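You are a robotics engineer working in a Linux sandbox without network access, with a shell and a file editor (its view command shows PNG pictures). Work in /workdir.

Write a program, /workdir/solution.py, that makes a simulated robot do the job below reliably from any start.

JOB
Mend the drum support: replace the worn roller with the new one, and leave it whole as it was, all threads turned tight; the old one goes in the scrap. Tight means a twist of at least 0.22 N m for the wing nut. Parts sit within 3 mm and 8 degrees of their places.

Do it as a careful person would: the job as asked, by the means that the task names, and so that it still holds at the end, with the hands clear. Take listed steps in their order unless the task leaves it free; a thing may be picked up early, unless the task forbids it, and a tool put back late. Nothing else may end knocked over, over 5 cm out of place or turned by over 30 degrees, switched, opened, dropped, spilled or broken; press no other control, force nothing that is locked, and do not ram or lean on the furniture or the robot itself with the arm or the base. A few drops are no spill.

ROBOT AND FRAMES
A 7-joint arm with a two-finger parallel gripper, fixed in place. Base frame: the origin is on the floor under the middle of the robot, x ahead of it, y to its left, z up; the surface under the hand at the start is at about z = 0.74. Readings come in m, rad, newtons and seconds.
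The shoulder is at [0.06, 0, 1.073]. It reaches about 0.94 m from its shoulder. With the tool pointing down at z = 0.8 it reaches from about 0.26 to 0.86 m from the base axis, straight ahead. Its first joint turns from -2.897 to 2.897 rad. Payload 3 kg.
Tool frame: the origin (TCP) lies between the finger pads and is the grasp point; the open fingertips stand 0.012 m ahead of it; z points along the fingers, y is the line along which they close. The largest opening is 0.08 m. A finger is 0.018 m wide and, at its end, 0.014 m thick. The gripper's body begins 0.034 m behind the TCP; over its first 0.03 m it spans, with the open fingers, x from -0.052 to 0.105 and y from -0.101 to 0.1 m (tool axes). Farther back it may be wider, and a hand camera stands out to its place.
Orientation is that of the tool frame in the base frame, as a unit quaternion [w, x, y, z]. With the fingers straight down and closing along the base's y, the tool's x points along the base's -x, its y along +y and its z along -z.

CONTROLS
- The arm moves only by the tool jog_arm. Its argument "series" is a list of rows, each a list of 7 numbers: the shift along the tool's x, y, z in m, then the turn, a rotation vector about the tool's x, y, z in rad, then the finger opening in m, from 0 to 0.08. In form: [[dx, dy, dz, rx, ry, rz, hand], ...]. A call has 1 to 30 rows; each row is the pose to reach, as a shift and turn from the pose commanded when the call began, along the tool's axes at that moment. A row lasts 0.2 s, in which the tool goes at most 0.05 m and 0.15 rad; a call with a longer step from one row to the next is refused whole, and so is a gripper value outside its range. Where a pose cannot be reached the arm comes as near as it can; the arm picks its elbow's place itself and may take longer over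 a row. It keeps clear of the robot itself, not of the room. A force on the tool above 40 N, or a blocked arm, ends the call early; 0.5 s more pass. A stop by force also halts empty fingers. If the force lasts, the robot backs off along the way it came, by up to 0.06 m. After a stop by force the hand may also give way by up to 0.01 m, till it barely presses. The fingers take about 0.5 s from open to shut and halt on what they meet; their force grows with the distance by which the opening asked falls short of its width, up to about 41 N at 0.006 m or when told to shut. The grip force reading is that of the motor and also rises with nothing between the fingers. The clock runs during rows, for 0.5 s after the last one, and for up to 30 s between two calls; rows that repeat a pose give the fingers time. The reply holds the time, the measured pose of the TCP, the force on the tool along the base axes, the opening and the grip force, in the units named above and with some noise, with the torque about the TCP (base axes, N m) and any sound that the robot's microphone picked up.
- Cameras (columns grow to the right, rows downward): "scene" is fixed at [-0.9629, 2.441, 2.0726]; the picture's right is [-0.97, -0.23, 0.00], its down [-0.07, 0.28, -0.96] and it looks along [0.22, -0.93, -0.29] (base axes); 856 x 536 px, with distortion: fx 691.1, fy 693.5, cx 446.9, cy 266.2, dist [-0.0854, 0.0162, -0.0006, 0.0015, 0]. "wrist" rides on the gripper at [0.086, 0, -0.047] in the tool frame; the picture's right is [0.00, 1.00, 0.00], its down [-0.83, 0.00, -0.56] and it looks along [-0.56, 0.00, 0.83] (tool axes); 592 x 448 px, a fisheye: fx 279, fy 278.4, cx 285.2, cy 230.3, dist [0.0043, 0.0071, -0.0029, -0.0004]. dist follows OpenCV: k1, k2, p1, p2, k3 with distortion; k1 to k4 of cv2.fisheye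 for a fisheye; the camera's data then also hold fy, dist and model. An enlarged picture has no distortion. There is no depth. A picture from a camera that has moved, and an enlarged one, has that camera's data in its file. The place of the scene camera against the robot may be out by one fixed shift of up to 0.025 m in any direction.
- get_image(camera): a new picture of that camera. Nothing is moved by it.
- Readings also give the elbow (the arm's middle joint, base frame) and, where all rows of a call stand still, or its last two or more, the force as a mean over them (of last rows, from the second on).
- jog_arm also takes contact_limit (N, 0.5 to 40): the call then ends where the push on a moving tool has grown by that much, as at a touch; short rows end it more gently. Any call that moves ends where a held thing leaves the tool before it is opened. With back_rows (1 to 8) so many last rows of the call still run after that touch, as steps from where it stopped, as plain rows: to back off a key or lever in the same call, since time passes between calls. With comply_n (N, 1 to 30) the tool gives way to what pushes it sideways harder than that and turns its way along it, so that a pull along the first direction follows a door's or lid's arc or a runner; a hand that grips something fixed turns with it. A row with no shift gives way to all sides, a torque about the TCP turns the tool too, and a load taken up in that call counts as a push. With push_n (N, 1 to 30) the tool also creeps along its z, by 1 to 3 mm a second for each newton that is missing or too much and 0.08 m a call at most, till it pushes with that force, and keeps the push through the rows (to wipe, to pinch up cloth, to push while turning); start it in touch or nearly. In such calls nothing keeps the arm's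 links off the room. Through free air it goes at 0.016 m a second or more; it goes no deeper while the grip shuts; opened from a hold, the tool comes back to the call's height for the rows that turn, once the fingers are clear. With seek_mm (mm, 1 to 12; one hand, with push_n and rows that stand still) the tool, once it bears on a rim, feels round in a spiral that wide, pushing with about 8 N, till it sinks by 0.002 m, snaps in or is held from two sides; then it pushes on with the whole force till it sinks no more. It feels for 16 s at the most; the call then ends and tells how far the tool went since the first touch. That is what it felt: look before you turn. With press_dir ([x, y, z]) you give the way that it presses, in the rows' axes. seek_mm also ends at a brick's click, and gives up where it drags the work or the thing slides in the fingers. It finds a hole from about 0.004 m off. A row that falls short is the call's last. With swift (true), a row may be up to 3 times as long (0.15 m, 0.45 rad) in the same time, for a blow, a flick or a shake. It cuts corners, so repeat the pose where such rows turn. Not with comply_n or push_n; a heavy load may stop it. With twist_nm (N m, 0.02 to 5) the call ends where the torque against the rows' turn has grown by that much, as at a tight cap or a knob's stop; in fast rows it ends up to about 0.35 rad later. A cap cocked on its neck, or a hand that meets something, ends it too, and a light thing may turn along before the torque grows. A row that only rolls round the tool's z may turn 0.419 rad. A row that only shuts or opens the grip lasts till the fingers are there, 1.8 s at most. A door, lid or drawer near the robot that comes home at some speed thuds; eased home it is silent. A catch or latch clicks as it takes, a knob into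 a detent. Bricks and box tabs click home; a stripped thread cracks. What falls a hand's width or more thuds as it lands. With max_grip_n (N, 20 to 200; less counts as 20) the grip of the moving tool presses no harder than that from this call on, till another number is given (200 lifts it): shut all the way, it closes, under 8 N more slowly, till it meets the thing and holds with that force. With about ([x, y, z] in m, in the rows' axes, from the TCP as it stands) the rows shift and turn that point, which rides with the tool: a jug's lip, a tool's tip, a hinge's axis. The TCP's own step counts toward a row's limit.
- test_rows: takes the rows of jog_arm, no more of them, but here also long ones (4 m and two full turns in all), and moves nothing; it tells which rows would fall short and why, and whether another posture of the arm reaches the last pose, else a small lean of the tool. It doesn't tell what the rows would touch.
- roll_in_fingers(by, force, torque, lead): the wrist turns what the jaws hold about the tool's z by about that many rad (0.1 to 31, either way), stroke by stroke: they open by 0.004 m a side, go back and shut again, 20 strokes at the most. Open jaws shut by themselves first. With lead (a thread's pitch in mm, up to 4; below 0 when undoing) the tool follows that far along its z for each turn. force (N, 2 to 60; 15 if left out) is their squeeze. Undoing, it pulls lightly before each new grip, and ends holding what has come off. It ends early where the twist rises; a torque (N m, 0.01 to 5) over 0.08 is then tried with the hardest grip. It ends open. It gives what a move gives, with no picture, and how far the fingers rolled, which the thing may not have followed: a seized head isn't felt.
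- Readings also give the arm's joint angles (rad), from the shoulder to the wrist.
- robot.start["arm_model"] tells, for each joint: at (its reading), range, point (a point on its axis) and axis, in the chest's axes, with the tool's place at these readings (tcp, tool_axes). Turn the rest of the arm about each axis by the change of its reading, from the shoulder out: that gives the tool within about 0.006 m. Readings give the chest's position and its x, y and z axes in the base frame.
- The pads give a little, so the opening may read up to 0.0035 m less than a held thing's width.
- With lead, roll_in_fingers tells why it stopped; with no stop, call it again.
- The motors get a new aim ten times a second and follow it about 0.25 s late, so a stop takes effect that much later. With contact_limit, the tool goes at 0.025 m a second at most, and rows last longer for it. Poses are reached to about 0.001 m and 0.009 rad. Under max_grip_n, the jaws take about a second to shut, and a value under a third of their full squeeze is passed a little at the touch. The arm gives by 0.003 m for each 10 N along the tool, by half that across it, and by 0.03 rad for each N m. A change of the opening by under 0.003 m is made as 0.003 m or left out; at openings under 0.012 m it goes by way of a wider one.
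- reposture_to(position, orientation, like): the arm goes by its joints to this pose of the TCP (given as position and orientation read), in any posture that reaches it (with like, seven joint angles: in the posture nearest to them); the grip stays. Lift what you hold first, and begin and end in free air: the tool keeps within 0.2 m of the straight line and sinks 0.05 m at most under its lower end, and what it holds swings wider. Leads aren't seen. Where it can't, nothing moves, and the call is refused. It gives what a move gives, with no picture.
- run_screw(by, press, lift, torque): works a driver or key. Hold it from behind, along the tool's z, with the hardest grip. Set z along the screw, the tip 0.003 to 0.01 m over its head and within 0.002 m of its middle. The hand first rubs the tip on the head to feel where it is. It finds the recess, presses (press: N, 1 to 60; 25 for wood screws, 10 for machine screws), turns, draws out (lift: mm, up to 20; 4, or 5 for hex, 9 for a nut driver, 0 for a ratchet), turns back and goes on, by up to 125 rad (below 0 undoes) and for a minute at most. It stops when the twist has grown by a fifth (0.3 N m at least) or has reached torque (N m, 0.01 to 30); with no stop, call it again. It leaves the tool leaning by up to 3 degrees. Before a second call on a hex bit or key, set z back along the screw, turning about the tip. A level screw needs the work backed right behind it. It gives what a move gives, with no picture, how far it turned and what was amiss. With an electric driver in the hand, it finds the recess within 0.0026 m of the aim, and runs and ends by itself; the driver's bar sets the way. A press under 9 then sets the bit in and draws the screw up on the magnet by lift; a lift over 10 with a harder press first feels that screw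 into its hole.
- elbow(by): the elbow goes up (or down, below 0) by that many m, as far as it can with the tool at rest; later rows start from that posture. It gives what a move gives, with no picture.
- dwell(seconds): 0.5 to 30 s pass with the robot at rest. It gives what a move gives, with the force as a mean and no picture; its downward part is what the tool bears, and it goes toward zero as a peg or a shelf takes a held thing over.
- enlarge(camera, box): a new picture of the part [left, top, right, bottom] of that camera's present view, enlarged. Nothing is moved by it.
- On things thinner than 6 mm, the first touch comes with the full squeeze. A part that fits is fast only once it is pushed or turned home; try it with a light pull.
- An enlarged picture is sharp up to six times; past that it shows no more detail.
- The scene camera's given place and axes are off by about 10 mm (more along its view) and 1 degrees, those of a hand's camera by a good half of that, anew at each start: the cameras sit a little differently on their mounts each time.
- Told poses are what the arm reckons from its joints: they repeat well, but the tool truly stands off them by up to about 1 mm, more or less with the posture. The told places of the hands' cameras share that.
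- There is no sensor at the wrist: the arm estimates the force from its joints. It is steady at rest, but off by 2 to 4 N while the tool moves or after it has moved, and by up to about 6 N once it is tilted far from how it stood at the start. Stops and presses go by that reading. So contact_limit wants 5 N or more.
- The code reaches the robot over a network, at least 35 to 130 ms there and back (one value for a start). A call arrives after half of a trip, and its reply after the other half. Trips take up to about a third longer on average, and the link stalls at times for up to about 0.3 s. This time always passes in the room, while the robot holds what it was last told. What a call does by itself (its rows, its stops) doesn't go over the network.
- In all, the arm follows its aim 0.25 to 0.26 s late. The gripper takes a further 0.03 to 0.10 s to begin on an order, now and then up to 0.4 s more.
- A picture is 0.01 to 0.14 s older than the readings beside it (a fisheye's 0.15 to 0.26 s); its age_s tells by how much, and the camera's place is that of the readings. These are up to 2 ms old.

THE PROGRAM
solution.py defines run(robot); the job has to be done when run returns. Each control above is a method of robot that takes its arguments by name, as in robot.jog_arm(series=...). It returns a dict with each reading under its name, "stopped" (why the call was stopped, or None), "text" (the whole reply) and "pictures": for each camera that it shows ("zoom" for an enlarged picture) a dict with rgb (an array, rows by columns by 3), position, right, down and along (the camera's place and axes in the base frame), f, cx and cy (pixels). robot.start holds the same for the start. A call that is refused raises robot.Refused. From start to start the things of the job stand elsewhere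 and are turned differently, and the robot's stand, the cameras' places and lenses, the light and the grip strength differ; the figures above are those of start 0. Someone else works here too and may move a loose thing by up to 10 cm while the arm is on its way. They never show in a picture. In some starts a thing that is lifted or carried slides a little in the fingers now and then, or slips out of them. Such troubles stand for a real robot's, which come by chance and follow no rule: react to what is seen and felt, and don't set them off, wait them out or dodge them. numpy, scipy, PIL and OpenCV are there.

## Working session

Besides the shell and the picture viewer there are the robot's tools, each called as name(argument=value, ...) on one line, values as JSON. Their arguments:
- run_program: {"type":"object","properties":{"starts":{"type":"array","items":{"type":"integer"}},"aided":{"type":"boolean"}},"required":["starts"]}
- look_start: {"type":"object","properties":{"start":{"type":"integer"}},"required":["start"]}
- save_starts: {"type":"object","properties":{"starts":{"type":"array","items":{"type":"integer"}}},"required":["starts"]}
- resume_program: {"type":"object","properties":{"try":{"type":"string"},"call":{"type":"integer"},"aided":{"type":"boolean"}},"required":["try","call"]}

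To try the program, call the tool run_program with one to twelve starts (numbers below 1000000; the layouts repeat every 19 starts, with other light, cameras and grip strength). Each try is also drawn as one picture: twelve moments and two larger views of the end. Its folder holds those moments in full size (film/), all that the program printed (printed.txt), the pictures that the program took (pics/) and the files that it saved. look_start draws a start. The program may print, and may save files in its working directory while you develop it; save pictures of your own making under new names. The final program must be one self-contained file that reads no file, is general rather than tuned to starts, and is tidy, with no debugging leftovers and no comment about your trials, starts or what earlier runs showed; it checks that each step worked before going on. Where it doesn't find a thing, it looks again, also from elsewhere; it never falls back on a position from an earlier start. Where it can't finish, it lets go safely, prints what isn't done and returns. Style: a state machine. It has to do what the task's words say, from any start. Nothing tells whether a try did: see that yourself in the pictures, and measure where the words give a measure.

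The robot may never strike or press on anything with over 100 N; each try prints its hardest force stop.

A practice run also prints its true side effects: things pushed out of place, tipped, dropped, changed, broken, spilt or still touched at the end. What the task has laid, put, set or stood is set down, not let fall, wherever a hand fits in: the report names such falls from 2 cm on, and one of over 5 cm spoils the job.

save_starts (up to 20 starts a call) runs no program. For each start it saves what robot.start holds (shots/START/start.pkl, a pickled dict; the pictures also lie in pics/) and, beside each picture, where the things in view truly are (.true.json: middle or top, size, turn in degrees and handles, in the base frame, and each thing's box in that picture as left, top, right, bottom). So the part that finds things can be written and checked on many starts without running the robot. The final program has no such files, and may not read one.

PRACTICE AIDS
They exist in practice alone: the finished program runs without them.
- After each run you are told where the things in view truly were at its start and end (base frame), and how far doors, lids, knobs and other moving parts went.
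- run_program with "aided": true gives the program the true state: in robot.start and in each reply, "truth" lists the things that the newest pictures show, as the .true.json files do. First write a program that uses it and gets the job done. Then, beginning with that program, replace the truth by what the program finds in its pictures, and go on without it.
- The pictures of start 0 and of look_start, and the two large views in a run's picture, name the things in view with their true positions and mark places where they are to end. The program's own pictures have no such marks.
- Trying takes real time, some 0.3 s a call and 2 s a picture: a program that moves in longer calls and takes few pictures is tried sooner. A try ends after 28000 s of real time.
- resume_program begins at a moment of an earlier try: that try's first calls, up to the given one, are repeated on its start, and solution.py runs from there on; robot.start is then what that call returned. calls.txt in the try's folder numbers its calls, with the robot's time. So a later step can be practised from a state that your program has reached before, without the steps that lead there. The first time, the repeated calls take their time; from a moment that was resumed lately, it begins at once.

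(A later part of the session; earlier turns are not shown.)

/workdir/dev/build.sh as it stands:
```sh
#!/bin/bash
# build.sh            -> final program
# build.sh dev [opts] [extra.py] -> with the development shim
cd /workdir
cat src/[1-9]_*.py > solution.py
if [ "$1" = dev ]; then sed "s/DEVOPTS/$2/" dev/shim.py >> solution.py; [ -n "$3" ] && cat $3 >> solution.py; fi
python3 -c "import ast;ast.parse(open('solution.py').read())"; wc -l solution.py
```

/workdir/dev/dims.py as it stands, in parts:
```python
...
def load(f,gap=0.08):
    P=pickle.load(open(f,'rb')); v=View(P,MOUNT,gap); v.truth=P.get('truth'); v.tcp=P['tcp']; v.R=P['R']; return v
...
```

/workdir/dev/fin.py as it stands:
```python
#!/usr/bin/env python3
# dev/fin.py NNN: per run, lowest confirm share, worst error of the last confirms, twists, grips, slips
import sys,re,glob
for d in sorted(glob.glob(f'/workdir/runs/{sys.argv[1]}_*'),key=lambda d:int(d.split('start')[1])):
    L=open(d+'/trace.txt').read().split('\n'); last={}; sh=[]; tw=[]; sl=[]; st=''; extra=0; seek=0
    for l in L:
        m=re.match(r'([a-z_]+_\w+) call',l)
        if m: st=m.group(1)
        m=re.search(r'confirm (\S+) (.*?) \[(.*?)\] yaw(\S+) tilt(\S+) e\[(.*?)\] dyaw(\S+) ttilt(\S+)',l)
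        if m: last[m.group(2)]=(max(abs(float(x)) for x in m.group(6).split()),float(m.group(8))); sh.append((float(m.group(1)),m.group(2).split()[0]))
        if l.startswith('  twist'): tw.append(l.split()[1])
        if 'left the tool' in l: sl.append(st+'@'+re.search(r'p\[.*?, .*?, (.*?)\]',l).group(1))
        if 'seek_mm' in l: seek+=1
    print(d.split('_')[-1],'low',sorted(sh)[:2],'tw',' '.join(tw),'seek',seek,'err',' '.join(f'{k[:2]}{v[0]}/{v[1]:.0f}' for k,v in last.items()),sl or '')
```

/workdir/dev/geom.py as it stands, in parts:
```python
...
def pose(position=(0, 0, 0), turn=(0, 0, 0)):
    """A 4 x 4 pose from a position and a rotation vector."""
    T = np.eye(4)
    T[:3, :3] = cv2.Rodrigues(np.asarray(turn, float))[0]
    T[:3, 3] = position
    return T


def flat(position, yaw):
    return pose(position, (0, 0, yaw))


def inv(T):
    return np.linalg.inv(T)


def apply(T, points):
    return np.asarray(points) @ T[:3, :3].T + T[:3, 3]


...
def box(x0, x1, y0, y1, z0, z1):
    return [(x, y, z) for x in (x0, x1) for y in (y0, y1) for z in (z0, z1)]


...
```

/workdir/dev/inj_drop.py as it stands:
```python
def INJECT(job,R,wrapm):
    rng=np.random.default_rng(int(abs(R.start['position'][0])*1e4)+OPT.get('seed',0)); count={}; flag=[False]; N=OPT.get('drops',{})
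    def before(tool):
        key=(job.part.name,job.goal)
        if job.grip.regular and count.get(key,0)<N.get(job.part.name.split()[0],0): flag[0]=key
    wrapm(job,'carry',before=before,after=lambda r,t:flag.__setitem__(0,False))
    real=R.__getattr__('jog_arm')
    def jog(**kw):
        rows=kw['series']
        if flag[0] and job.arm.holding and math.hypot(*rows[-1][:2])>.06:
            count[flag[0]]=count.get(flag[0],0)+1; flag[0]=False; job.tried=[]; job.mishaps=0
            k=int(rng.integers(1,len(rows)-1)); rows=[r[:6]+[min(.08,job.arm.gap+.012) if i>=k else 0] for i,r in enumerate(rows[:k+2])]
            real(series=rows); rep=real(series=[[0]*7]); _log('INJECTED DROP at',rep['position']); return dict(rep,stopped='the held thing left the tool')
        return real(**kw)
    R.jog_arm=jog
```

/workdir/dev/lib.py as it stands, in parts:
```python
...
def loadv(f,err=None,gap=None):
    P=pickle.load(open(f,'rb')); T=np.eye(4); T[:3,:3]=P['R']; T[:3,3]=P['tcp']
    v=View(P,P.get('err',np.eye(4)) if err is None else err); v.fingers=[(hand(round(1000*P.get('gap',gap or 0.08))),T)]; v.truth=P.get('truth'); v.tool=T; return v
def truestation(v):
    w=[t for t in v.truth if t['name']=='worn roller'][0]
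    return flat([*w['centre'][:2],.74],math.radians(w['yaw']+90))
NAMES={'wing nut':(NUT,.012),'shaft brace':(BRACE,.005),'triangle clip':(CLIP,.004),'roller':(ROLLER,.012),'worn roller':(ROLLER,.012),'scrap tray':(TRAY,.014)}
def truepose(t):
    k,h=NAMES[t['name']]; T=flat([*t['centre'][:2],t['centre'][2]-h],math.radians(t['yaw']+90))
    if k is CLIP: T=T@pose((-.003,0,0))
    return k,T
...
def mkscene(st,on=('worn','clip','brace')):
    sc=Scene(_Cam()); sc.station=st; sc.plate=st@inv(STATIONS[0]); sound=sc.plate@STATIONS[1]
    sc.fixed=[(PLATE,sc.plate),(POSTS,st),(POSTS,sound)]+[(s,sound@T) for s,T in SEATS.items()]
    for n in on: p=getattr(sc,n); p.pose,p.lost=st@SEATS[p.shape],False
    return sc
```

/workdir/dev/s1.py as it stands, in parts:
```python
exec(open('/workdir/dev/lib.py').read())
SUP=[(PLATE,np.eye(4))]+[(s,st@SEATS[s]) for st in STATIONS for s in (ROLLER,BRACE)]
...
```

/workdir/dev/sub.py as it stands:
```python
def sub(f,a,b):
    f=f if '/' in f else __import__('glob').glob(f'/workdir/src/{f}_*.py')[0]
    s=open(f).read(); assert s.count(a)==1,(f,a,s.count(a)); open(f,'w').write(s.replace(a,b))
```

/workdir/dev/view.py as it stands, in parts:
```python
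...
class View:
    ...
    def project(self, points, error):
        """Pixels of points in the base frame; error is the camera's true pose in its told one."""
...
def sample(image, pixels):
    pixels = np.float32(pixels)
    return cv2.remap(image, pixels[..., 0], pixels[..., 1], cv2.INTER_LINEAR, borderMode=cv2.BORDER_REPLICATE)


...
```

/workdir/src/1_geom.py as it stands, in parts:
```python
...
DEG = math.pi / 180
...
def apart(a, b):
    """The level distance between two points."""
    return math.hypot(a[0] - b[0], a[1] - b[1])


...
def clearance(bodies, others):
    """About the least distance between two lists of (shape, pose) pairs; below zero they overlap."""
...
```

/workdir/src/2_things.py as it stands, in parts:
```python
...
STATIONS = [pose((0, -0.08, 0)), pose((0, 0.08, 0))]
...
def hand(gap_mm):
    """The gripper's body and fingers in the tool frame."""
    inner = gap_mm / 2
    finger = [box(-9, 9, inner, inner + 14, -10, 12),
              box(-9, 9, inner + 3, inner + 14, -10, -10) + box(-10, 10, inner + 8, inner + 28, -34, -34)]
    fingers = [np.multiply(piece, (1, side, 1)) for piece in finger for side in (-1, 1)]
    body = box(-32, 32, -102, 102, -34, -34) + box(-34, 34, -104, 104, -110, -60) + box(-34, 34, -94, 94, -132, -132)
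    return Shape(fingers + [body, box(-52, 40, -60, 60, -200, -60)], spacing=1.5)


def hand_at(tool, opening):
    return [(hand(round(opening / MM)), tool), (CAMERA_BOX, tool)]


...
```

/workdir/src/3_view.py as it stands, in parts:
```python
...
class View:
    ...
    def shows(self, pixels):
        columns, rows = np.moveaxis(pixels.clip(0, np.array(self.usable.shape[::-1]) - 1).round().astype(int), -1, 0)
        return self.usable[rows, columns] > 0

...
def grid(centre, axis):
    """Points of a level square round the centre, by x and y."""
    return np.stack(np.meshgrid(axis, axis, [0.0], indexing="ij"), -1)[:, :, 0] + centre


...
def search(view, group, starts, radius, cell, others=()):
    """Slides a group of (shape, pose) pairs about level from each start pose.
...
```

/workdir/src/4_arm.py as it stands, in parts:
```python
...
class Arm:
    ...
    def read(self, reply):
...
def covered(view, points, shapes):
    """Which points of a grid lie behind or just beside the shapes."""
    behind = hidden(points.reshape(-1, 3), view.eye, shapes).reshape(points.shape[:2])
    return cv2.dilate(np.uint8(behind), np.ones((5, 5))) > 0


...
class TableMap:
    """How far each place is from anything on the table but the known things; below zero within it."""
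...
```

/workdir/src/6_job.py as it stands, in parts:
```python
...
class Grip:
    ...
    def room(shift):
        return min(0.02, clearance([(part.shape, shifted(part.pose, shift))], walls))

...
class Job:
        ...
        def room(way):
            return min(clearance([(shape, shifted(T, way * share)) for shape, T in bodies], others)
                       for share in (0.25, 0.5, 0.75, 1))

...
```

View /tmp/m.png

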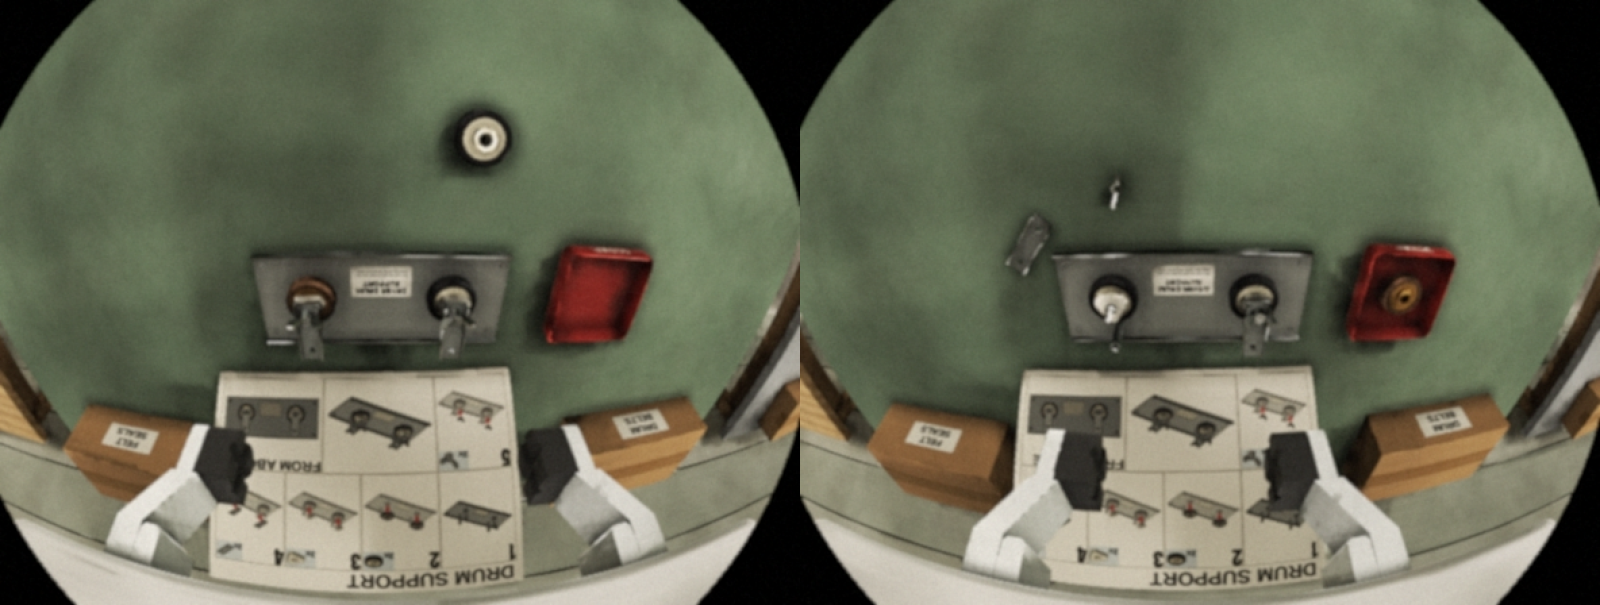

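```bash
cd /workdir; cat > dev/ch2.py <<'E'
exec(open('/workdir/dev/lib.py').read())
cases=[]
for d in sorted(glob.glob('runs/03[0-4]_*')+glob.glob('runs/02[5-8]_*')):
    try: L=open(d+'/trace.txt').read().split('\n')
    except: continue
    st=[l for l in L if l.startswith('  station True')]
    if not st: continue
    m=re.search(r'\[(.*?)\] (\S+) cam',st[0]); S=flat([float(x) for x in m.group(1).split()],float(m.group(2))*DEG)
    F=sorted(glob.glob(d+'/*.pkl')); pic=0; first=None; want=None; part=''
    for l in L:
        m=re.match(r'[a-z_]+_(\w+) call',l)
        if m: part=m.group(1)
        if 'MISHAP it has slipped' in l: want=part; near=None
        m=re.match(r'check_\w+ call.*p\[(.*?)\]',l)
        if m and want and near is None: near=np.array([float(x) for x in m.group(1).split()])
        if l.startswith(('pick','next_step')): want=None
        m=re.match(r'\s+pic (\d+)',l)
        if m and int(m.group(1))>=9 and (first is None or want) and int(m.group(1))<=len(F):
            f=F[int(m.group(1))-1]; P=pickle.load(open(f,'rb'))
            if P['tcp'][2]>1.05 and P.get('model')=='fisheye' and P.get('truth'):
                if first is None: first=f
                else: cases.append((first,f,S,want,near)); want=None
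pickle.dump(cases,open('/tmp/cases.pkl','wb')); print(len(cases))
E
python3 dev/ch2.py; cat > dev/ch3.py <<'E'
exec(open('/workdir/dev/lib.py').read())
def changes2(before, after, centre, known, gone, wc, wg):
    points = grid(centre, np.arange(-0.5, 0.5, 0.002))
    pictures = [np.log(sample(view.smooth, view.project(points))) for view in (before, after)]
    details = [np.dstack([picture - cv2.GaussianBlur(picture, (0, 0), 5), wc*cv2.GaussianBlur(picture - picture.mean(2,keepdims=True),(0,0),1)]) for picture in pictures]
    around = np.ones((3, 3))
    dil=lambda a:np.dstack([cv2.dilate(a[...,k].copy(),around) for k in range(a.shape[2])])
    change = sum(np.maximum(0, np.maximum(a - dil(b), -dil(-b) - a)) for a, b in (details, details[::-1])).max(2)
    change *= after.shows(after.project(points)) & ~covered(after, points, known + before.fingers + after.fingers)
    change[covered(before,points,gone)]*=wg
    change = cv2.GaussianBlur(change, (0, 0), 3)
    peaks = (change == cv2.dilate(change, np.ones((31, 31)))) & (change > 0.08)
    return list(zip(change[peaks], points[peaks]))
N={'brace':'shaft brace','clip':'triangle clip','wing':'wing nut','worn':'worn roller','new':'roller'}
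cfg=[(0,1),(0,.2),(3,.2),(6,.2)]; R=[]
for f0,f,S,part,near in pickle.load(open('/tmp/cases.pkl','rb')):
    a,b=loadv(f0),loadv(f); sound=(S@pose((0,.16,0)))[:3,3]
    mine=lambda v:[t for t in v.truth if t['name'] in N.values() and apart(t['centre'],sound)>.03]
    me=[t for t in mine(b) if t['name']==N[part]]
    if not me: continue
    known=[truepose(t) for t in mine(b) if t is not me[0]]; gone=[truepose(t) for t in mine(a)]
    plate=S@inv(STATIONS[0]); sc=mkscene(S,()); tm=TableMap(b,plate,sc.fixed+known+[truepose(t) for t in b.truth if t['name']=='scrap tray'])
    row=[]
    for wc,wg in cfg:
        sp=changes2(a,b,plate[:3,3],known,gone,wc,wg); sp.sort(key=lambda s:-s[0]/(.15+apart(s[1],near))); sp=[p for _,p in sp if tm.room(p)>-.04]
        row.append(next((k for k,p in enumerate(sp) if abs(p[:2]-me[0]['centre'][:2]).max()<1.2*NAMES[N[part]][0].radius),99))
    R.append(row)
    if max(row)>0: print(f[5:],row,'dist',round(apart(me[0]['centre'],S[:3,3]),3))
R=np.array(R); print(len(R),[(R<k).sum(0) for k in (1,2,4)])
E
timeout 560 python3 dev/ch3.py
```

```text
164
```

```bash
cd /workdir; sed -i "s/pickle.load(open('\/tmp\/cases.pkl','rb')):/pickle.load(open('\/tmp\/cases.pkl','rb'))[int(sys.argv[1])::2]:/" dev/ch3.py; (OMP_NUM_THREADS=1 python3 -u dev/ch3.py 0 > /tmp/c0.txt 2>&1 & OMP_NUM_THREADS=1 python3 -u dev/ch3.py 1 > /tmp/c1.txt 2>&1; wait); tail -qn1 /tmp/c0.txt /tmp/c1.txt
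```

```text
82 [array([64, 76, 65, 53]), array([77, 77, 76, 74]), array([79, 78, 79, 79])]
82 [array([69, 76, 68, 51]), array([75, 77, 77, 76]), array([79, 79, 79, 79])]
```

```bash
cd /workdir; cat /tmp/c0.txt /tmp/c1.txt | grep dist | awk -F'[][,]' '$3>0 || $2>1'
```

```text
028_start69/059_check_new.pkl [3, 99, 99, 99] dist 0.139
028_start69/112_check_brace.pkl [3, 1, 3, 3] dist 0.046
033_start71/071_check_worn.pkl [0, 99, 1, 0] dist 0.001
033_start83/051_check_new.pkl [99, 99, 99, 99] dist 0.182
034_start86/083_check_brace.pkl [9, 7, 10, 10] dist 0.047
034_start90/081_check_brace.pkl [5, 3, 2, 1] dist 0.118
027_start66/058_check_worn.pkl [0, 2, 0, 0] dist 0.0
027_start72/100_check_wing.pkl [99, 0, 1, 1] dist 0.151
027_start74/032_check_brace.pkl [99, 99, 99, 99] dist 0.024
028_start69/092_check_brace.pkl [3, 2, 2, 1] dist 0.156
028_start73/068_check_new.pkl [99, 99, 99, 99] dist 0.56
031_start63/028_check_brace.pkl [2, 99, 99, 99] dist 0.025
033_start65/091_check_brace.pkl [3, 1, 2, 3] dist 0.045
033_start83/061_check_clip.pkl [2, 0, 1, 1] dist 0.178
```

```bash
cd /workdir; dev/build.sh dev "save=1,seed=11,drops=dict(wing=2,worn=1,new=1)" dev/inj_drop.py
```

```text
1864 solution.py
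```

run_program(starts=[91,92,93,94,95,96,97,98], aided=true)

```text
start 91: the program ran to its end; ended at 1283 s after 772 calls; force stops 0; side effects: none; picture: runs/035_start91/film.png
truly, at the start (base frame, m): roller middle [0.551, 0.594, 0.764], turned -45.0 degrees; shaft brace middle [0.569, 0.612, 0.795], turned -45.0 degrees; roller middle [0.496, 0.414, 0.752], turned -56.0 degrees; shaft brace middle [0.682, 0.499, 0.795], turned -45.0 degrees; triangle clip middle [0.553, 0.596, 0.78], turned -45.0 degrees; wing nut middle [0.551, 0.594, 0.805], turned -45.0 degrees; triangle clip middle [0.666, 0.483, 0.78], turned -45.0 degrees; wing nut middle [0.665, 0.481, 0.805], turned -45.0 degrees; worn roller middle [0.665, 0.481, 0.764], turned -45.0 degrees; scrap top [0.41, 0.735, 0.744], turned -45.0 degrees
truly, at the end (base frame, m): roller middle [0.551, 0.594, 0.764], turned -45.0 degrees; shaft brace middle [0.569, 0.612, 0.795], turned -45.0 degrees; roller middle [0.664, 0.481, 0.764], turned -55.0 degrees; shaft brace middle [0.683, 0.499, 0.795], turned -45.0 degrees; triangle clip middle [0.553, 0.596, 0.78], turned -45.0 degrees; wing nut middle [0.551, 0.594, 0.805], turned -45.0 degrees; triangle clip middle [0.666, 0.483, 0.78], turned -44.0 degrees; wing nut middle [0.665, 0.481, 0.805], turned -50.0 degrees; worn roller middle [0.395, 0.722, 0.756], turned 15.0 degrees; scrap top [0.41, 0.737, 0.744], turned -44.0 degrees; scrap tray middle [0.41, 0.737, 0.754], turned -44.0 degrees
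wing nut: it has slipped out of the fingers
worn roller: it has slipped out of the fingers
new roller: it has slipped out of the fingers
wing nut: it has slipped out of the fingers
wing nut: it has slipped out of the fingers
The new roller is fitted and made fast; the worn one is in the scrap tray.
calls 772 pics 134 t 1282.6

start 92: the program ran to its end; ended at 1094 s after 697 calls; force stops 0; side effects: none; picture: runs/035_start92/film.png
truly, at the start (base frame, m): roller middle [0.71, -0.02, 0.764], turned -90.0 degrees; shaft brace middle [0.735, -0.02, 0.795], turned -90.0 degrees; roller middle [0.564, -0.307, 0.752], turned -97.0 degrees; shaft brace middle [0.735, -0.18, 0.795], turned -90.0 degrees; triangle clip middle [0.713, -0.02, 0.78], turned -90.0 degrees; wing nut middle [0.71, -0.02, 0.805], turned -90.0 degrees; triangle clip middle [0.712, -0.18, 0.78], turned -90.0 degrees; wing nut middle [0.71, -0.18, 0.805], turned -90.0 degrees; worn roller middle [0.71, -0.18, 0.764], turned -90.0 degrees; scrap top [0.71, 0.18, 0.744], turned -90.0 degrees; scrap tray middle [0.71, 0.18, 0.754], turned -90.0 degrees
truly, at the end (base frame, m): 
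wing nut: it has slipped out of the fingers
brace: it has slipped out of the fingers
worn roller: it has slipped out of the fingers
new roller: it has slipped out of the fingers
wing nut: it has slipped out of the fingers
wing nut: it has slipped out of the fingers
wing nut: it has slipped out of the fingers
The new roller is fitted and made fast; the worn one is in the scrap tray.
calls 697 pics 118 t 1094.3

start 93: the program ran to its end; ended at 1288 s after 752 calls; force stops 0; side effects: none; picture: runs/035_start93/film.png
truly, at the start (base frame, m): roller middle [0.66, 0.13, 0.764], turned -90.0 degrees; shaft brace middle [0.685, 0.13, 0.795], turned -90.0 degrees; roller middle [0.536, -0.085, 0.752], turned 44.0 degrees; shaft brace middle [0.685, -0.03, 0.795], turned -90.0 degrees; triangle clip middle [0.663, 0.13, 0.78], turned -90.0 degrees; wing nut middle [0.66, 0.13, 0.805], turned -90.0 degrees; triangle clip middle [0.663, -0.03, 0.78], turned -90.0 degrees; wing nut middle [0.66, -0.03, 0.805], turned -90.0 degrees; worn roller middle [0.66, -0.03, 0.764], turned -90.0 degrees; scrap top [0.66, 0.33, 0.744], turned -90.0 degrees
truly, at the end (base frame, m): roller middle [0.66, 0.13, 0.764], turned -92.0 degrees; shaft brace middle [0.685, 0.13, 0.795], turned -90.0 degrees; roller middle [0.66, -0.031, 0.764], turned 77.0 degrees; shaft brace middle [0.685, -0.031, 0.795], turned -90.0 degrees; triangle clip middle [0.663, 0.13, 0.78], turned -90.0 degrees; wing nut middle [0.66, 0.13, 0.805], turned -90.0 degrees; triangle clip middle [0.663, -0.03, 0.78], turned -89.0 degrees; wing nut middle [0.66, -0.03, 0.805], turned -90.0 degrees; worn roller middle [0.661, 0.329, 0.756], turned 66.0 degrees; scrap top [0.661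, 0.33, 0.744], turned -90.0 degrees; scrap tray middle [0.661, 0.33, 0.754], turned -90.0 degrees; leaflet middle [0.884, 0.129, 0.873], turned -96.0 degrees; drum belt carton middle [1.0, 0.52, 0.785], turned -87.0 degrees
wing nut: it has slipped out of the fingers
worn roller: it has slipped out of the fingers
new roller: it has slipped out of the fingers
wing nut: it has slipped out of the fingers
wing nut: it has slipped out of the fingers
The new roller is fitted and made fast; the worn one is in the scrap tray.
calls 752 pics 124 t 1288.1

start 94: the program ran to its end; ended at 1710 s after 980 calls; force stops 0; side effects: none; picture: runs/035_start94/film.png
truly, at the start (base frame, m): roller middle [0.516, 0.559, 0.764], turned -45.0 degrees; shaft brace middle [0.534, 0.576, 0.795], turned -45.0 degrees; roller middle [0.506, 0.33, 0.752], turned 20.0 degrees; shaft brace middle [0.647, 0.463, 0.795], turned -45.0 degrees; triangle clip middle [0.518, 0.561, 0.78], turned -45.0 degrees; wing nut middle [0.516, 0.559, 0.805], turned -45.0 degrees; triangle clip middle [0.631, 0.447, 0.78], turned -45.0 degrees; wing nut middle [0.629, 0.446, 0.805], turned -45.0 degrees; worn roller middle [0.629, 0.446, 0.764], turned -45.0 degrees; scrap top [0.375, 0.7, 0.744], turned -45.0 degrees; scrap tray middle [0.375, 0.7, 0.754], turned -45.0 degrees
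truly, at the end (base frame, m): 
wing nut: it has slipped out of the fingers
worn roller: it has slipped out of the fingers
new roller: it is not where it was
new roller: it has slipped out of the fingers
new roller: it has slipped out of the fingers
wing nut: it has slipped out of the fingers
wing nut: the fingers have landed on something
wing nut: it has slipped out of the fingers
The new roller is fitted and made fast; the worn one is in the scrap tray.
calls 980 pics 180 t 1709.6

start 95: the program ran to its end; ended at 1416 s after 863 calls; force stops 0; side effects: none; picture: runs/035_start95/film.png
truly, at the start (base frame, m): roller middle [0.66, 0.08, 0.764], turned -90.0 degrees; shaft brace middle [0.685, 0.08, 0.795], turned -90.0 degrees; roller middle [0.525, -0.098, 0.752], turned -125.0 degrees; shaft brace middle [0.685, -0.08, 0.795], turned -90.0 degrees; triangle clip middle [0.663, 0.08, 0.78], turned -90.0 degrees; wing nut middle [0.66, 0.08, 0.805], turned -90.0 degrees; triangle clip middle [0.663, -0.08, 0.78], turned -90.0 degrees; wing nut middle [0.66, -0.08, 0.805], turned -90.0 degrees; worn roller middle [0.66, -0.08, 0.764], turned -90.0 degrees; scrap top [0.66, 0.28, 0.744], turned -90.0 degrees
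truly, at the end (base frame, m): roller middle [0.66, 0.08, 0.764], turned -90.0 degrees; shaft brace middle [0.685, 0.08, 0.795], turned -90.0 degrees; roller middle [0.66, -0.081, 0.764], turned -76.0 degrees; shaft brace middle [0.686, -0.08, 0.795], turned -91.0 degrees; triangle clip middle [0.663, 0.08, 0.78], turned -90.0 degrees; wing nut middle [0.66, 0.08, 0.805], turned -90.0 degrees; triangle clip middle [0.663, -0.08, 0.78], turned -89.0 degrees; wing nut middle [0.66, -0.08, 0.805], turned -89.0 degrees; worn roller middle [0.66, 0.283, 0.756], turned 142.0 degrees; scrap top [0.661, 0.283, 0.744], turned -90.0 degrees; scrap tray middle [0.661, 0.283, 0.754], turned -90.0 degrees; leaflet middle [0.939, 0.037, 0.873], turned -101.0 degrees; drum belt carton middle [1.0, 0.47, 0.785], turned -87.0 degrees
wing nut: it has slipped out of the fingers
wing nut: it has slipped out of the fingers
worn roller: it has slipped out of the fingers
worn roller: it has slipped out of the fingers
new roller: it has slipped out of the fingers
new roller: it is not where it was
wing nut: it has slipped out of the fingers
wing nut: it has slipped out of the fingers
The new roller is fitted and made fast; the worn one is in the scrap tray.
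calls 863 pics 151 t 1416.5

start 96: the program ran to its end; ended at 1185 s after 711 calls; force stops 0; side effects: none; picture: runs/035_start96/film.png
truly, at the start (base frame, m): roller middle [0.66, 0.03, 0.764], turned -90.0 degrees; shaft brace middle [0.685, 0.03, 0.795], turned -90.0 degrees; roller middle [0.651, -0.339, 0.752], turned -74.0 degrees; shaft brace middle [0.685, -0.13, 0.795], turned -90.0 degrees; triangle clip middle [0.663, 0.03, 0.78], turned -90.0 degrees; wing nut middle [0.66, 0.03, 0.805], turned -90.0 degrees; triangle clip middle [0.663, -0.13, 0.78], turned -90.0 degrees; wing nut middle [0.66, -0.13, 0.805], turned -90.0 degrees; worn roller middle [0.66, -0.13, 0.764], turned -90.0 degrees; scrap top [0.66, 0.23, 0.744], turned -90.0 degrees
truly, at the end (base frame, m): roller middle [0.66, 0.03, 0.764], turned -90.0 degrees; shaft brace middle [0.685, 0.03, 0.795], turned -90.0 degrees; roller middle [0.66, -0.13, 0.764], turned -24.0 degrees; shaft brace middle [0.685, -0.131, 0.795], turned -90.0 degrees; triangle clip middle [0.663, 0.03, 0.78], turned -90.0 degrees; wing nut middle [0.66, 0.03, 0.805], turned -90.0 degrees; triangle clip middle [0.663, -0.13, 0.78], turned -90.0 degrees; wing nut middle [0.66, -0.13, 0.805], turned 80.0 degrees; worn roller middle [0.661, 0.229, 0.756], turned -151.0 degrees; scrap top [0.661, 0.23, 0.744], turned -90.0 degrees; scrap tray middle [0.661, 0.23, 0.754], turned -90.0 degrees; drum belt carton middle [1.0, 0.42, 0.785], turned -87.0 degrees
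wing nut: it has slipped out of the fingers
worn roller: it has slipped out of the fingers
new roller: it has slipped out of the fingers
new roller: it has slipped out of the fingers
wing nut: it has slipped out of the fingers
wing nut: it has slipped out of the fingers
wing nut: it has slipped out of the fingers
The new roller is fitted and made fast; the worn one is in the scrap tray.
calls 711 pics 123 t 1184.5

start 97: the program ran to its end; ended at 1988 s after 1135 calls; force stops 2, the hardest at 40 N; side effects: none; picture: runs/035_start97/film.png
truly, at the start (base frame, m): roller middle [0.61, 0.13, 0.764], turned -90.0 degrees; shaft brace middle [0.635, 0.13, 0.795], turned -90.0 degrees; roller middle [0.713, -0.167, 0.752], turned -21.0 degrees; shaft brace middle [0.635, -0.03, 0.795], turned -90.0 degrees; triangle clip middle [0.613, 0.13, 0.78], turned -90.0 degrees; wing nut middle [0.61, 0.13, 0.805], turned -90.0 degrees; triangle clip middle [0.613, -0.03, 0.78], turned -90.0 degrees; wing nut middle [0.61, -0.03, 0.805], turned -90.0 degrees; worn roller middle [0.61, -0.03, 0.764], turned -90.0 degrees; scrap top [0.61, 0.33, 0.744], turned -90.0 degrees; scrap tray middle [0.61, 0.33, 0.754], turned -90.0 degrees
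truly, at the end (base frame, m): roller middle [0.61, 0.13, 0.764], turned -90.0 degrees; shaft brace middle [0.635, 0.13, 0.795], turned -90.0 degrees; roller middle [0.61, -0.03, 0.764], turned 57.0 degrees; shaft brace middle [0.635, -0.03, 0.795], turned -91.0 degrees; triangle clip middle [0.613, 0.13, 0.78], turned -90.0 degrees; wing nut middle [0.61, 0.13, 0.805], turned -90.0 degrees; triangle clip middle [0.613, -0.03, 0.78], turned -89.0 degrees; wing nut middle [0.61, -0.03, 0.805], turned 94.0 degrees; worn roller middle [0.61, 0.329, 0.756], turned 43.0 degrees; scrap top [0.61, 0.33, 0.744], turned -90.0 degrees; scrap tray middle [0.61, 0.33, 0.754], turned -90.0 degrees; leaflet middle [0.842, 0.123, 0.873], turned -91.0 degrees; drum belt carton middle [0.95, 0.52, 0.785], turned -87.0 degrees
wing nut: it has slipped out of the fingers
worn roller: it has slipped out of the fingers
worn roller: the fingers have landed on something
worn roller: the fingers have landed on something
new roller: it has slipped out of the fingers
new roller: it is not where it was
wing nut: it has slipped out of the fingers
wing nut: it has slipped out of the fingers
The new roller is fitted and made fast; the worn one is in the scrap tray.
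calls 1135 pics 227 t 1987.8

start 98: the program ran to its end; ended at 1814 s after 999 calls; force stops 1, the hardest at 40 N; side effects: none; picture: runs/035_start98/film.png
truly, at the start (base frame, m): roller middle [0.41, 0.594, 0.764], turned -45.0 degrees; shaft brace middle [0.428, 0.612, 0.795], turned -45.0 degrees; roller middle [0.675, 0.437, 0.752], turned -168.0 degrees; shaft brace middle [0.541, 0.499, 0.795], turned -45.0 degrees; triangle clip middle [0.412, 0.596, 0.78], turned -45.0 degrees; wing nut middle [0.41, 0.594, 0.805], turned -45.0 degrees; triangle clip middle [0.525, 0.483, 0.78], turned -45.0 degrees; wing nut middle [0.523, 0.481, 0.805], turned -45.0 degrees; worn roller middle [0.523, 0.481, 0.764], turned -45.0 degrees; scrap top [0.269, 0.735, 0.744], turned -45.0 degrees
truly, at the end (base frame, m): roller middle [0.41, 0.594, 0.764], turned -45.0 degrees; shaft brace middle [0.428, 0.612, 0.795], turned -45.0 degrees; roller middle [0.523, 0.48, 0.764], turned 144.0 degrees; shaft brace middle [0.541, 0.499, 0.795], turned -46.0 degrees; triangle clip middle [0.412, 0.596, 0.78], turned -45.0 degrees; wing nut middle [0.41, 0.594, 0.805], turned -45.0 degrees; triangle clip middle [0.525, 0.483, 0.78], turned -45.0 degrees; wing nut middle [0.523, 0.481, 0.805], turned -56.0 degrees; worn roller middle [0.269, 0.736, 0.756], turned 117.0 degrees; scrap top [0.269, 0.737, 0.744], turned -45.0 degrees; scrap tray middle [0.269, 0.737, 0.754], turned -45.0 degrees; leaflet middle [0.614, 0.779, 0.873], turned -54.0 degrees
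wing nut: it has slipped out of the fingers
worn roller: it has slipped out of the fingers
new roller: it is not where it was
new roller: it has slipped out of the fingers
wing nut: it has slipped out of the fingers
wing nut: the fingers have not closed on it properly
wing nut: it has slipped out of the fingers
The new roller is fitted and made fast; the worn one is in the scrap tray.
calls 999 pics 187 t 1814.0
```

```bash
cd /workdir; python3 dev/fin.py 035; python3 dev/sum.py 035_start97 | head -40; for s in 97 98; do grep -n -B2 -A2 "passed its" runs/035_start$s/trace.txt | cut -c1-170; done
```

```text
start91 low [(0.65, 'new'), (0.66, 'wing')] tw 0.53 0.42 seek 1 err sc0.8/0 ne0.5/0 wi0.5/0 br0.5/0 cl4.7/0 wo0.5/180 
start92 low [(0.64, 'wing'), (0.69, 'brace')] tw 0.51 0.56 seek 0 err sc0.6/0 ne160.3/0 wi160.6/0 br161.1/0 cl160.5/0 wo0.1/180 ['park_brace@0.8279', 'seat_wing@0.8319']
start93 low [(0.72, 'wing'), (0.8, 'wing')] tw 0.31 0.4 0.49 seek 1 err sc0.6/0 ne1.1/0 wi0.7/0 br0.9/0 cl0.5/0 wo0.9/0 
start94 low [(0.19, 'wing'), (0.22, 'wing')] tw -0.02 -0.01 -0.01 0.2 0.14 0.33 0.32 0.49 0.36 seek 0 err sc0.8/0 ne0.5/180 wi135.1/0 br0.7/0 cl0.9/0 wo0.7/0 ['seat_new@0.8388']
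start95 low [(0.74, 'new'), (0.76, 'wing')] tw 0.22 0.26 0.36 0.39 0.46 seek 0 err sc0.3/0 ne0.5/180 wi0.5/0 br0.5/0 cl4.8/0 wo0.4/180 ['park_wing@0.8027', 'lift_worn@0.7843']
start96 low [(0.66, 'wing'), (0.73, 'brace')] tw 0.5 0.58 seek 0 err sc1.0/0 ne0.7/0 wi0.7/0 br0.4/0 cl4.7/0 wo0.5/0 ['seat_new@0.8385', 'seat_wing@0.8322']
start97 low [(0.26, 'wing'), (0.27, 'wing')] tw 0.35 0.38 0.46 seek 1 err sc0.5/0 ne0.5/0 wi0.5/0 br0.1/0 cl0.4/0 wo0.4/0 
start98 low [(0.26, 'wing'), (0.66, 'wing')] tw 0.37 0.38 0.32 0.47 0.5 seek 1 err sc1.4/0 ne1.5/0 wi1.4/0 br1.1/0 cl3.2/0 wo1.8/0 
DROP wing call 144 z0.835]
  0.79 [0.4767 -0.0879 0.7458] y-32 t94.6/94 e0.7 after 1 max 0.0 | 0.0105 False p -20 l 76 gap 0.0092
  0.76 [0.4669 -0.0318 0.7459] y-43 t93.5/94 e0.2 after 1 max 0.27 | 0.0337 False p -10 l 85 gap 0.0322
  0.73 [0.4758 -0.0604 0.7456] y-82 t92.9/94 e0.4 after 1 max 0.0 | 0.0139 False p 35 l -58 gap 0.0126
  0.4 [0.4784 -0.0342 0.7481] y158 t1.0/94 e3.6
  0.78 [0.4823 -0.0329 0.7458] y117 t94.9/94 e0.3 | 0.0365 False p 35 l -60 gap 0.0348
  0.78 [0.4782 -0.0176 0.7462] y-180 t93.8/94 e0.6 after 1 max 0.26 | 0.0105 False p -20 l 75 gap 0.0085
  0.9 [0.4678 -0.0541 0.7517] y110 t0.2/0 e0.3
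DROP worn call 442 z0.8502]
  0.9 [0.6082 0.1902 0.7554] y-2 t0.2/0 e0.6 after 1 max 0.0
  0.98 [0.6102 0.3299 0.7537] y90 t0.2/0 e0.3
 the fingers have landed on something @470
  0.88 [0.7131 -0.1667 0.7514] y13 t0.2/0 e0.6
  0.94 [0.4705 -0.15 0.744] y10 t0.4/0 e0.5
  0.89 [0.4703 0.0295 0.7451] y-176 t0.6/0 e0.5
  0.89 [0.4678 -0.0539 0.7515] y110 t0.1/0 e0.5
  0.99 [0.6104 0.3298 0.7536] y90 t0.2/0 e0.4
  0.87 [0.6084 0.19 0.7555] y31 t0.5/0 e0.5
  0.98 [0.6104 0.3299 0.7537] y90 t0.2/0 e0.4 | 0 False p 0 l 0 gap 0.0
  0.85 [0.6105 0.1922 0.7554] y93 t0.6/0 e0.6 after 1 max 0.0
  0.99 [0.6103 0.3298 0.7537] y90 t0.1/0 e0.3
 the fingers have landed on something @550
  0.86 [0.7129 -0.1668 0.7517] y-9 t0.4/0 e0.3
  0.9 [0.4655 -0.1481 0.7443] y130 t2.2/0 e4.5
  0.84 [0.4703 0.0298 0.7449] y-176 t0.3/0 e0.3
  0.89 [0.4677 -0.0541 0.7521] y110 t0.1/0 e0.3
  0.98 [0.6103 0.3299 0.7538] y90 t0.1/0 e0.3
  0.89 [0.6105 0.1926 0.7554] y29 t0.3/0 e0.6
  0.99 [0.61 0.33 0.7537] y90 t0.2/0 e0.3 | 0 False p 0 l 0 gap 0.0
  0.92 [0.6147 0.1955 0.7556] y32 t0.3/0 e0.5
  0.98 [0.6101 0.33 0.7537] y90 t0.1/0 e0.3 | 0.058 True p 0 l 0 gap 0.057
  0.89 [0.6102 0.329 0.7557] y135 t0.6/0 e0.3
  0.99 [0.6103 0.33 0.7537] y180 t0.1/0 e0.3
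DROP new call 660 z0.8394]
  0.89 [0.631 -0.0588 0.7571] y97 t8.1/8 e0.2 after 1 max 0.0 | 0.0582 False p 10 l 2 gap 0.057
  0.88 [0.5695 -0.1701 0.7515] y64 t0.3/0 e0.5
 it is not where it was @712
  0.85 [0.6018 -0.2449 0.7517] y51 t0.4/0 e0.3 after 1 max 0.0 | 0.058 True p 0 l 0 gap 0.0562
  0.86 [0.6101 -0.0301 0.7635] y75 t0.3/0 e0.5
DROP wing call 835 z0.8313]
405-slide_worn call 522 t902.1 p[0.6089 0.1976 0.7804] gap0.0 push4.8
406-      #523 t905.1 {'push_n': 8} p[0.6089, 0.1977, 0.7804] F[-3.2, 0.4, 7.3] T0.21 gap0.0  [] 
407:      #524 t906.5 {'push_n': 8} p[0.6114, 0.2006, 0.7804] F[-0.7, 1.9, -0.2] T0.07 gap0.0 stopped in row 4: the force on the tool passed its [] 
408-check_worn call 525 t907.7 p[0.6109 0.2002 0.8103] gap0.0 push0.9
409-      pic 110 call 528
--
489-slide_worn call 604 t1049.1 p[0.6112 0.1997 0.7805] gap0.0 push2.2
490-      #605 t1052.1 {'push_n': 8} p[0.6111, 0.1996, 0.7804] F[-3.0, -1.4, 8.1] T0.01 gap0.0  [] 
491:      #606 t1054.2 {'push_n': 8} p[0.6166, 0.2087, 0.7805] F[-1.0, 1.2, -1.5] T0.09 gap0.0 stopped in row 8: the force on the tool passed its [] 
492-check_worn call 607 t1055.4 p[0.616  0.2086 0.8119] gap0.0 push-0.6
493-      pic 133 call 611
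405-      q [0.55]
406-      #517 t875.2 {'contact_limit': 6} p[0.5304, 0.4319, 0.7659] F[-0.2, -2.3, -2.3] T0.33 gap0.0211  [] 
407:      #518 t876.2 {} p[0.5315, 0.4315, 0.7696] F[-1.4, -0.6, -1.2] T0.16 gap0.0 stopped in row 1: the force on the tool passed its [] 
408-MISHAP the fingers have not closed on it properly
409-check_wing call 520 t877.9 p[0.5316 0.4315 0.7697] gap0.0211 push0.2
```

View /workdir/runs/035_start94/film.png

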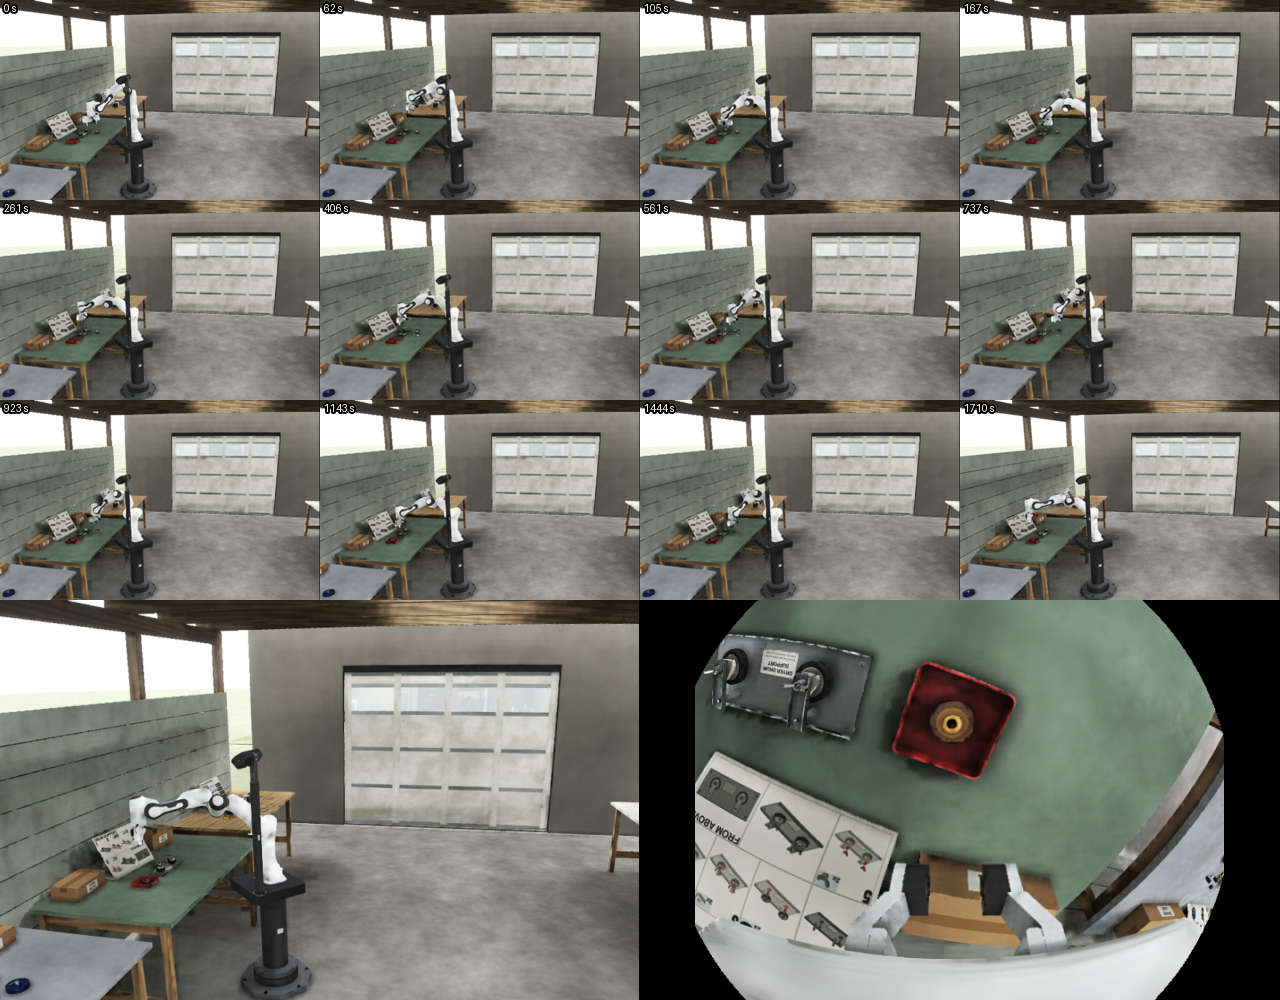

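```bash
cd /workdir; grep -B7 "landed on" runs/035_start97/trace.txt runs/035_start94/trace.txt | grep "pic\|#" | cut -c1-170; python3 - <<'E'
exec(open('/workdir/dev/lib.py').read())
L=open('runs/035_start97/trace.txt').read().split('\n')
sc=mkscene(flat((0.61,-.03,.74),0),())
for i,l in enumerate(L):
    if 'landed on' in l:
        n=[int(x.split()[1]) for x in L[i-8:i] if x.strip().startswith('pic')][-1]
        v=loadv(glob.glob(f'runs/035_start97/{n:03d}_*')[0]); T=v.tool.copy(); T[:3,3]=eval(re.search(r'p(\[.*?\])',L[i-1]).group(1))
        for s,W in sc.fixed[-2:]:
            p=apply(inv(T)@W,s.corners)*1000; k=np.argsort(p[:,2])[:8]; print(p[k].round().tolist())
E
```

```text
runs/035_start97/trace.txt-pick_worn call 470 t811.6 p[0.6421 0.3488 0.9116] gap0.0781 push0.3
runs/035_start97/trace.txt-      pic 95 call 473
runs/035_start97/trace.txt-      #476 t823.9 {'contact_limit': 6} p[0.6086, 0.1891, 0.772] F[-1.4, -1.4, 0.7] T0.14 gap0.0781 stopped in row 14: the force on the tool cha
runs/035_start97/trace.txt-      #477 t825.3 {'contact_limit': 6} p[0.6082, 0.1896, 0.7721] F[-2.0, -0.4, 1.4] T0.05 gap0.0781 stopped in row 3: the force on the tool cha
runs/035_start97/trace.txt-pick_worn call 550 t955.7 p[0.6418 0.3485 0.9111] gap0.0 push0.9
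runs/035_start97/trace.txt-      pic 118 call 553
runs/035_start97/trace.txt-      #556 t967.9 {'contact_limit': 6} p[0.6106, 0.1909, 0.7723] F[-1.2, -0.7, 0.4] T0.03 gap0.0781 stopped in row 14: the force on the tool ch
runs/035_start97/trace.txt-      #557 t969.4 {'contact_limit': 6} p[0.6105, 0.191, 0.7721] F[-1.8, 0.0, 1.3] T0.07 gap0.0781 stopped in row 3: the force on the tool chang
runs/035_start94/trace.txt-      pic 126 call 629
runs/035_start94/trace.txt-pick_wing call 629 t1071.8 p[0.4707 0.4035 1.073 ] gap0.033 push-2.6
runs/035_start94/trace.txt-      pic 127 call 632
runs/035_start94/trace.txt-      #634 t1084.5 {'contact_limit': 6} p[0.5725, 0.4694, 0.7641] F[-0.3, 1.6, 0.1] T0.23 gap0.018 stopped in row 19: the force on the tool cha
runs/035_start94/trace.txt-      #635 t1085.9 {'contact_limit': 6} p[0.5727, 0.4693, 0.7641] F[1.0, 1.0, -0.4] T0.31 gap0.018 stopped in row 3: the force on the tool chanTraceback (most recent call last):
  File "<stdin>", line 6, in <module>
ValueError: invalid literal for int() with base 10: 'call'
```

```bash
cd /workdir; python3 - <<'E'
exec(open('/workdir/dev/lib.py').read())
sc=mkscene(flat((0.61,-.03,.74),0),())
for n,p in ((95,[0.6082, 0.1896, 0.7721]),(118,[0.6105, 0.191, 0.7721])):
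        v=loadv(glob.glob(f'runs/035_start97/{n:03d}_*')[0]); T=v.tool.copy(); T[:3,3]=p
        for s,W in sc.fixed[-1:]:
            p=apply(inv(T)@W,s.corners)*1000; k=np.argsort(p[:,2])[:8]; print(p[k].round().tolist())
        print([round(1000*min(1,clearance(hand_at(T,.078),[o])),1) for o in sc.fixed])
E
ls runs/035_start97/film | head -20
```

```text
[[-74.0, -20.0, -44.0], [-75.0, -17.0, -44.0], [-69.0, -19.0, -44.0], [-70.0, -16.0, -44.0], [-46.0, -13.0, -44.0], [-47.0, -9.0, -44.0], [-40.0, -11.0, -44.0], [-41.0, -8.0, -44.0]]
[np.float64(8.9), 1000, np.float64(21.2), np.float64(20.5), np.float64(22.3), np.float64(8.6), np.float64(7.4)]
[[-42.0, -10.0, -44.0], [-41.0, -14.0, -44.0], [-48.0, -12.0, -44.0], [-47.0, -15.0, -44.0], [-71.0, -18.0, -44.0], [-70.0, -22.0, -44.0], [-76.0, -20.0, -44.0], [-75.0, -23.0, -44.0]]
[np.float64(9.2), 1000, np.float64(22.0), np.float64(20.8), np.float64(22.5), np.float64(9.6), np.float64(7.8)]
00_0s.png
01_53s.png
02_105s.png
03_184s.png
04_299s.png
05_474s.png
06_685s.png
07_850s.png
08_1049s.png
09_1362s.png
10_1679s.png
11_1988s.png
```

```bash
cd /workdir; python3 - <<'E'
exec(open('dev/sub.py').read())
sub('2','box(-52, 40, -60, 60, -200, -60)','box(-52, 40, -60, 60, -200, -43)')
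E
python3 dev/sum.py 035_start94 wing; python3 dev/sum.py 035_start98 wing; python3 dev/sum.py 035_start97 wing | tail -12;  for s in 91 92 93 95 96; do python3 dev/sum.py 035_start$s wing | grep -c "False"; done
```

```text
DROP wing call 142 z0.8298]
  0.84 [0.4943 0.4289 0.7513] y-61 t0.4/0 e0.7 after 1 max 0.0
DROP wing call 600 z0.832]
  0.76 [0.5889 0.4723 0.7497] y-130 t92.5/0 e86.7 after 1 max 0.0
 the fingers have landed on something @629
  0.87 [0.3745 0.7006 0.7554] y-74 t0.3/0 e0.6
  0.97 [0.3742 0.7009 0.7539] y135 t0.1/0 e0.8
  0.73 [0.5887 0.4723 0.7498] y-131 t92.2/0 e86.7 | 0 False p 0 l 94 gap 0.0
  0.67 [0.5895 0.4959 0.7503] y-130 t92.6/0 e73.5 | 0.0139 False p 20 l -73 gap 0.0121
  0.74 [0.5363 0.3763 0.7457] y-65 t92.0/0 e80.3 after 7 max 0.22 | 0.0104 False p 0 l 93 gap 0.0083
  0.9 [0.5011 0.3219 0.7515] y-138 t0.3/0 e106.1 | 0.013 True p 0 l 0 gap 0.0118
DROP wing call 793 z0.8306]
  0.87 [0.5481 0.367 0.7508] y-58 t0.4/0 e75.2 | 0.013 True p 0 l 0 gap 0.0118
  0.82 [0.6291 0.4458 0.8046] y53 t0.4/0 e135.1
DROP wing call 150 z0.8309]
  0.78 [0.4766 0.4203 0.7518] y105 t0.4/0 e1.6 after 1 max 0.0
DROP wing call 475 z0.8318]
  0.66 [0.5272 0.4438 0.7513] y130 t90.8/94 e1.3 after 2 max 0.0
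 the fingers have not closed on it properly @509
  0.74 [0.5281 0.4476 0.75] y-17 t95.0/94 e1.1 | 0 False p 0 l -95 gap 0.0
  0.72 [0.5295 0.4458 0.7496] y-13 t95.6/94 e1.2 | 0 False p 0 l -96 gap 0.0
  0.71 [0.5304 0.4453 0.7496] y143 t91.8/94 e1.4 after 1 max 0.0 | 0 False p 0 l -93 gap 0.0
  0.71 [0.5314 0.4437 0.7501] y149 t92.6/94 e1.4 after 1 max 0.0 | 0 False p 0 l -93 gap 0.0
  0.68 [0.5361 0.4432 0.7499] y-30 t92.0/94 e1.1 | 0 False p 0 l -93 gap 0.0
  0.67 [0.5381 0.4426 0.7498] y-17 t94.1/94 e1.1 | 0.023 False p 20 l -172 gap 0.009
  0.68 [0.4378 0.3858 0.7462] y-167 t92.8/94 e0.8 after 1 max 0.0 | 0.0105 False p -20 l 74 gap 0.009
  0.88 [0.4494 0.3366 0.752] y-148 t0.3/0 e1.4 | 0.013 True p 0 l 0 gap 0.0118
DROP wing call 720 z0.8329]
  0.68 [0.4783 0.4041 0.7458] y-17 t94.2/94 e1.3 after 1 max 0.0 | 0.0105 False p -20 l 75 gap 0.009
  0.72 [0.4258 0.336 0.7469] y51 t93.1/94 e0.9 after 1 max 0.0 | 0.0337 False p -10 l 84 gap 0.0325
  0.71 [0.3736 0.3355 0.7465] y66 t92.5/94 e1.6 after 1 max 0.26 | 0.0364 False p -20 l 73 gap 0.0347
  0.82 [0.4077 0.3421 0.7525] y31 t0.4/0 e0.7 | 0.013 True p 0 l 0 gap 0.0115
  0.85 [0.5244 0.4802 0.8047] y-146 t0.2/0 e1.4
  0.4 [0.4784 -0.0342 0.7481] y158 t1.0/94 e3.6
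  0.78 [0.4823 -0.0329 0.7458] y117 t94.9/94 e0.3 | 0.0365 False p 35 l -60 gap 0.0348
  0.78 [0.4782 -0.0176 0.7462] y-180 t93.8/94 e0.6 after 1 max 0.26 | 0.0105 False p -20 l 75 gap 0.0085
  0.9 [0.4678 -0.0541 0.7517] y110 t0.2/0 e0.3
DROP wing call 835 z0.8313]
  0.73 [0.5231 -0.031 0.746] y20 t93.4/94 e0.1 after 1 max 0.0 | 0.0337 False p -10 l 84 gap 0.0322
  0.77 [0.4765 -0.061 0.746] y-83 t93.2/94 e0.5 after 1 max 0.38 | 0.0105 False p -10 l 84 gap 0.0089
  0.81 [0.4161 -0.0361 0.746] y-17 t94.3/94 e0.9 after 1 max 0.0 | 0.0364 False p -20 l 74 gap 0.0348
  0.89 [0.4715 -0.0545 0.7519] y95 t0.3/0 e0.5 | 0.013 True p 0 l 0 gap 0.0118
DROP wing call 974 z0.832]
  0.88 [0.4901 -0.0503 0.7518] y111 t0.3/0 e0.3 after 1 max 0.0 | 0.013 True p 0 l 0 gap 0.0118
  0.87 [0.6103 -0.03 0.8045] y4 t0.1/0 e0.5
3
2
3
5
2
```

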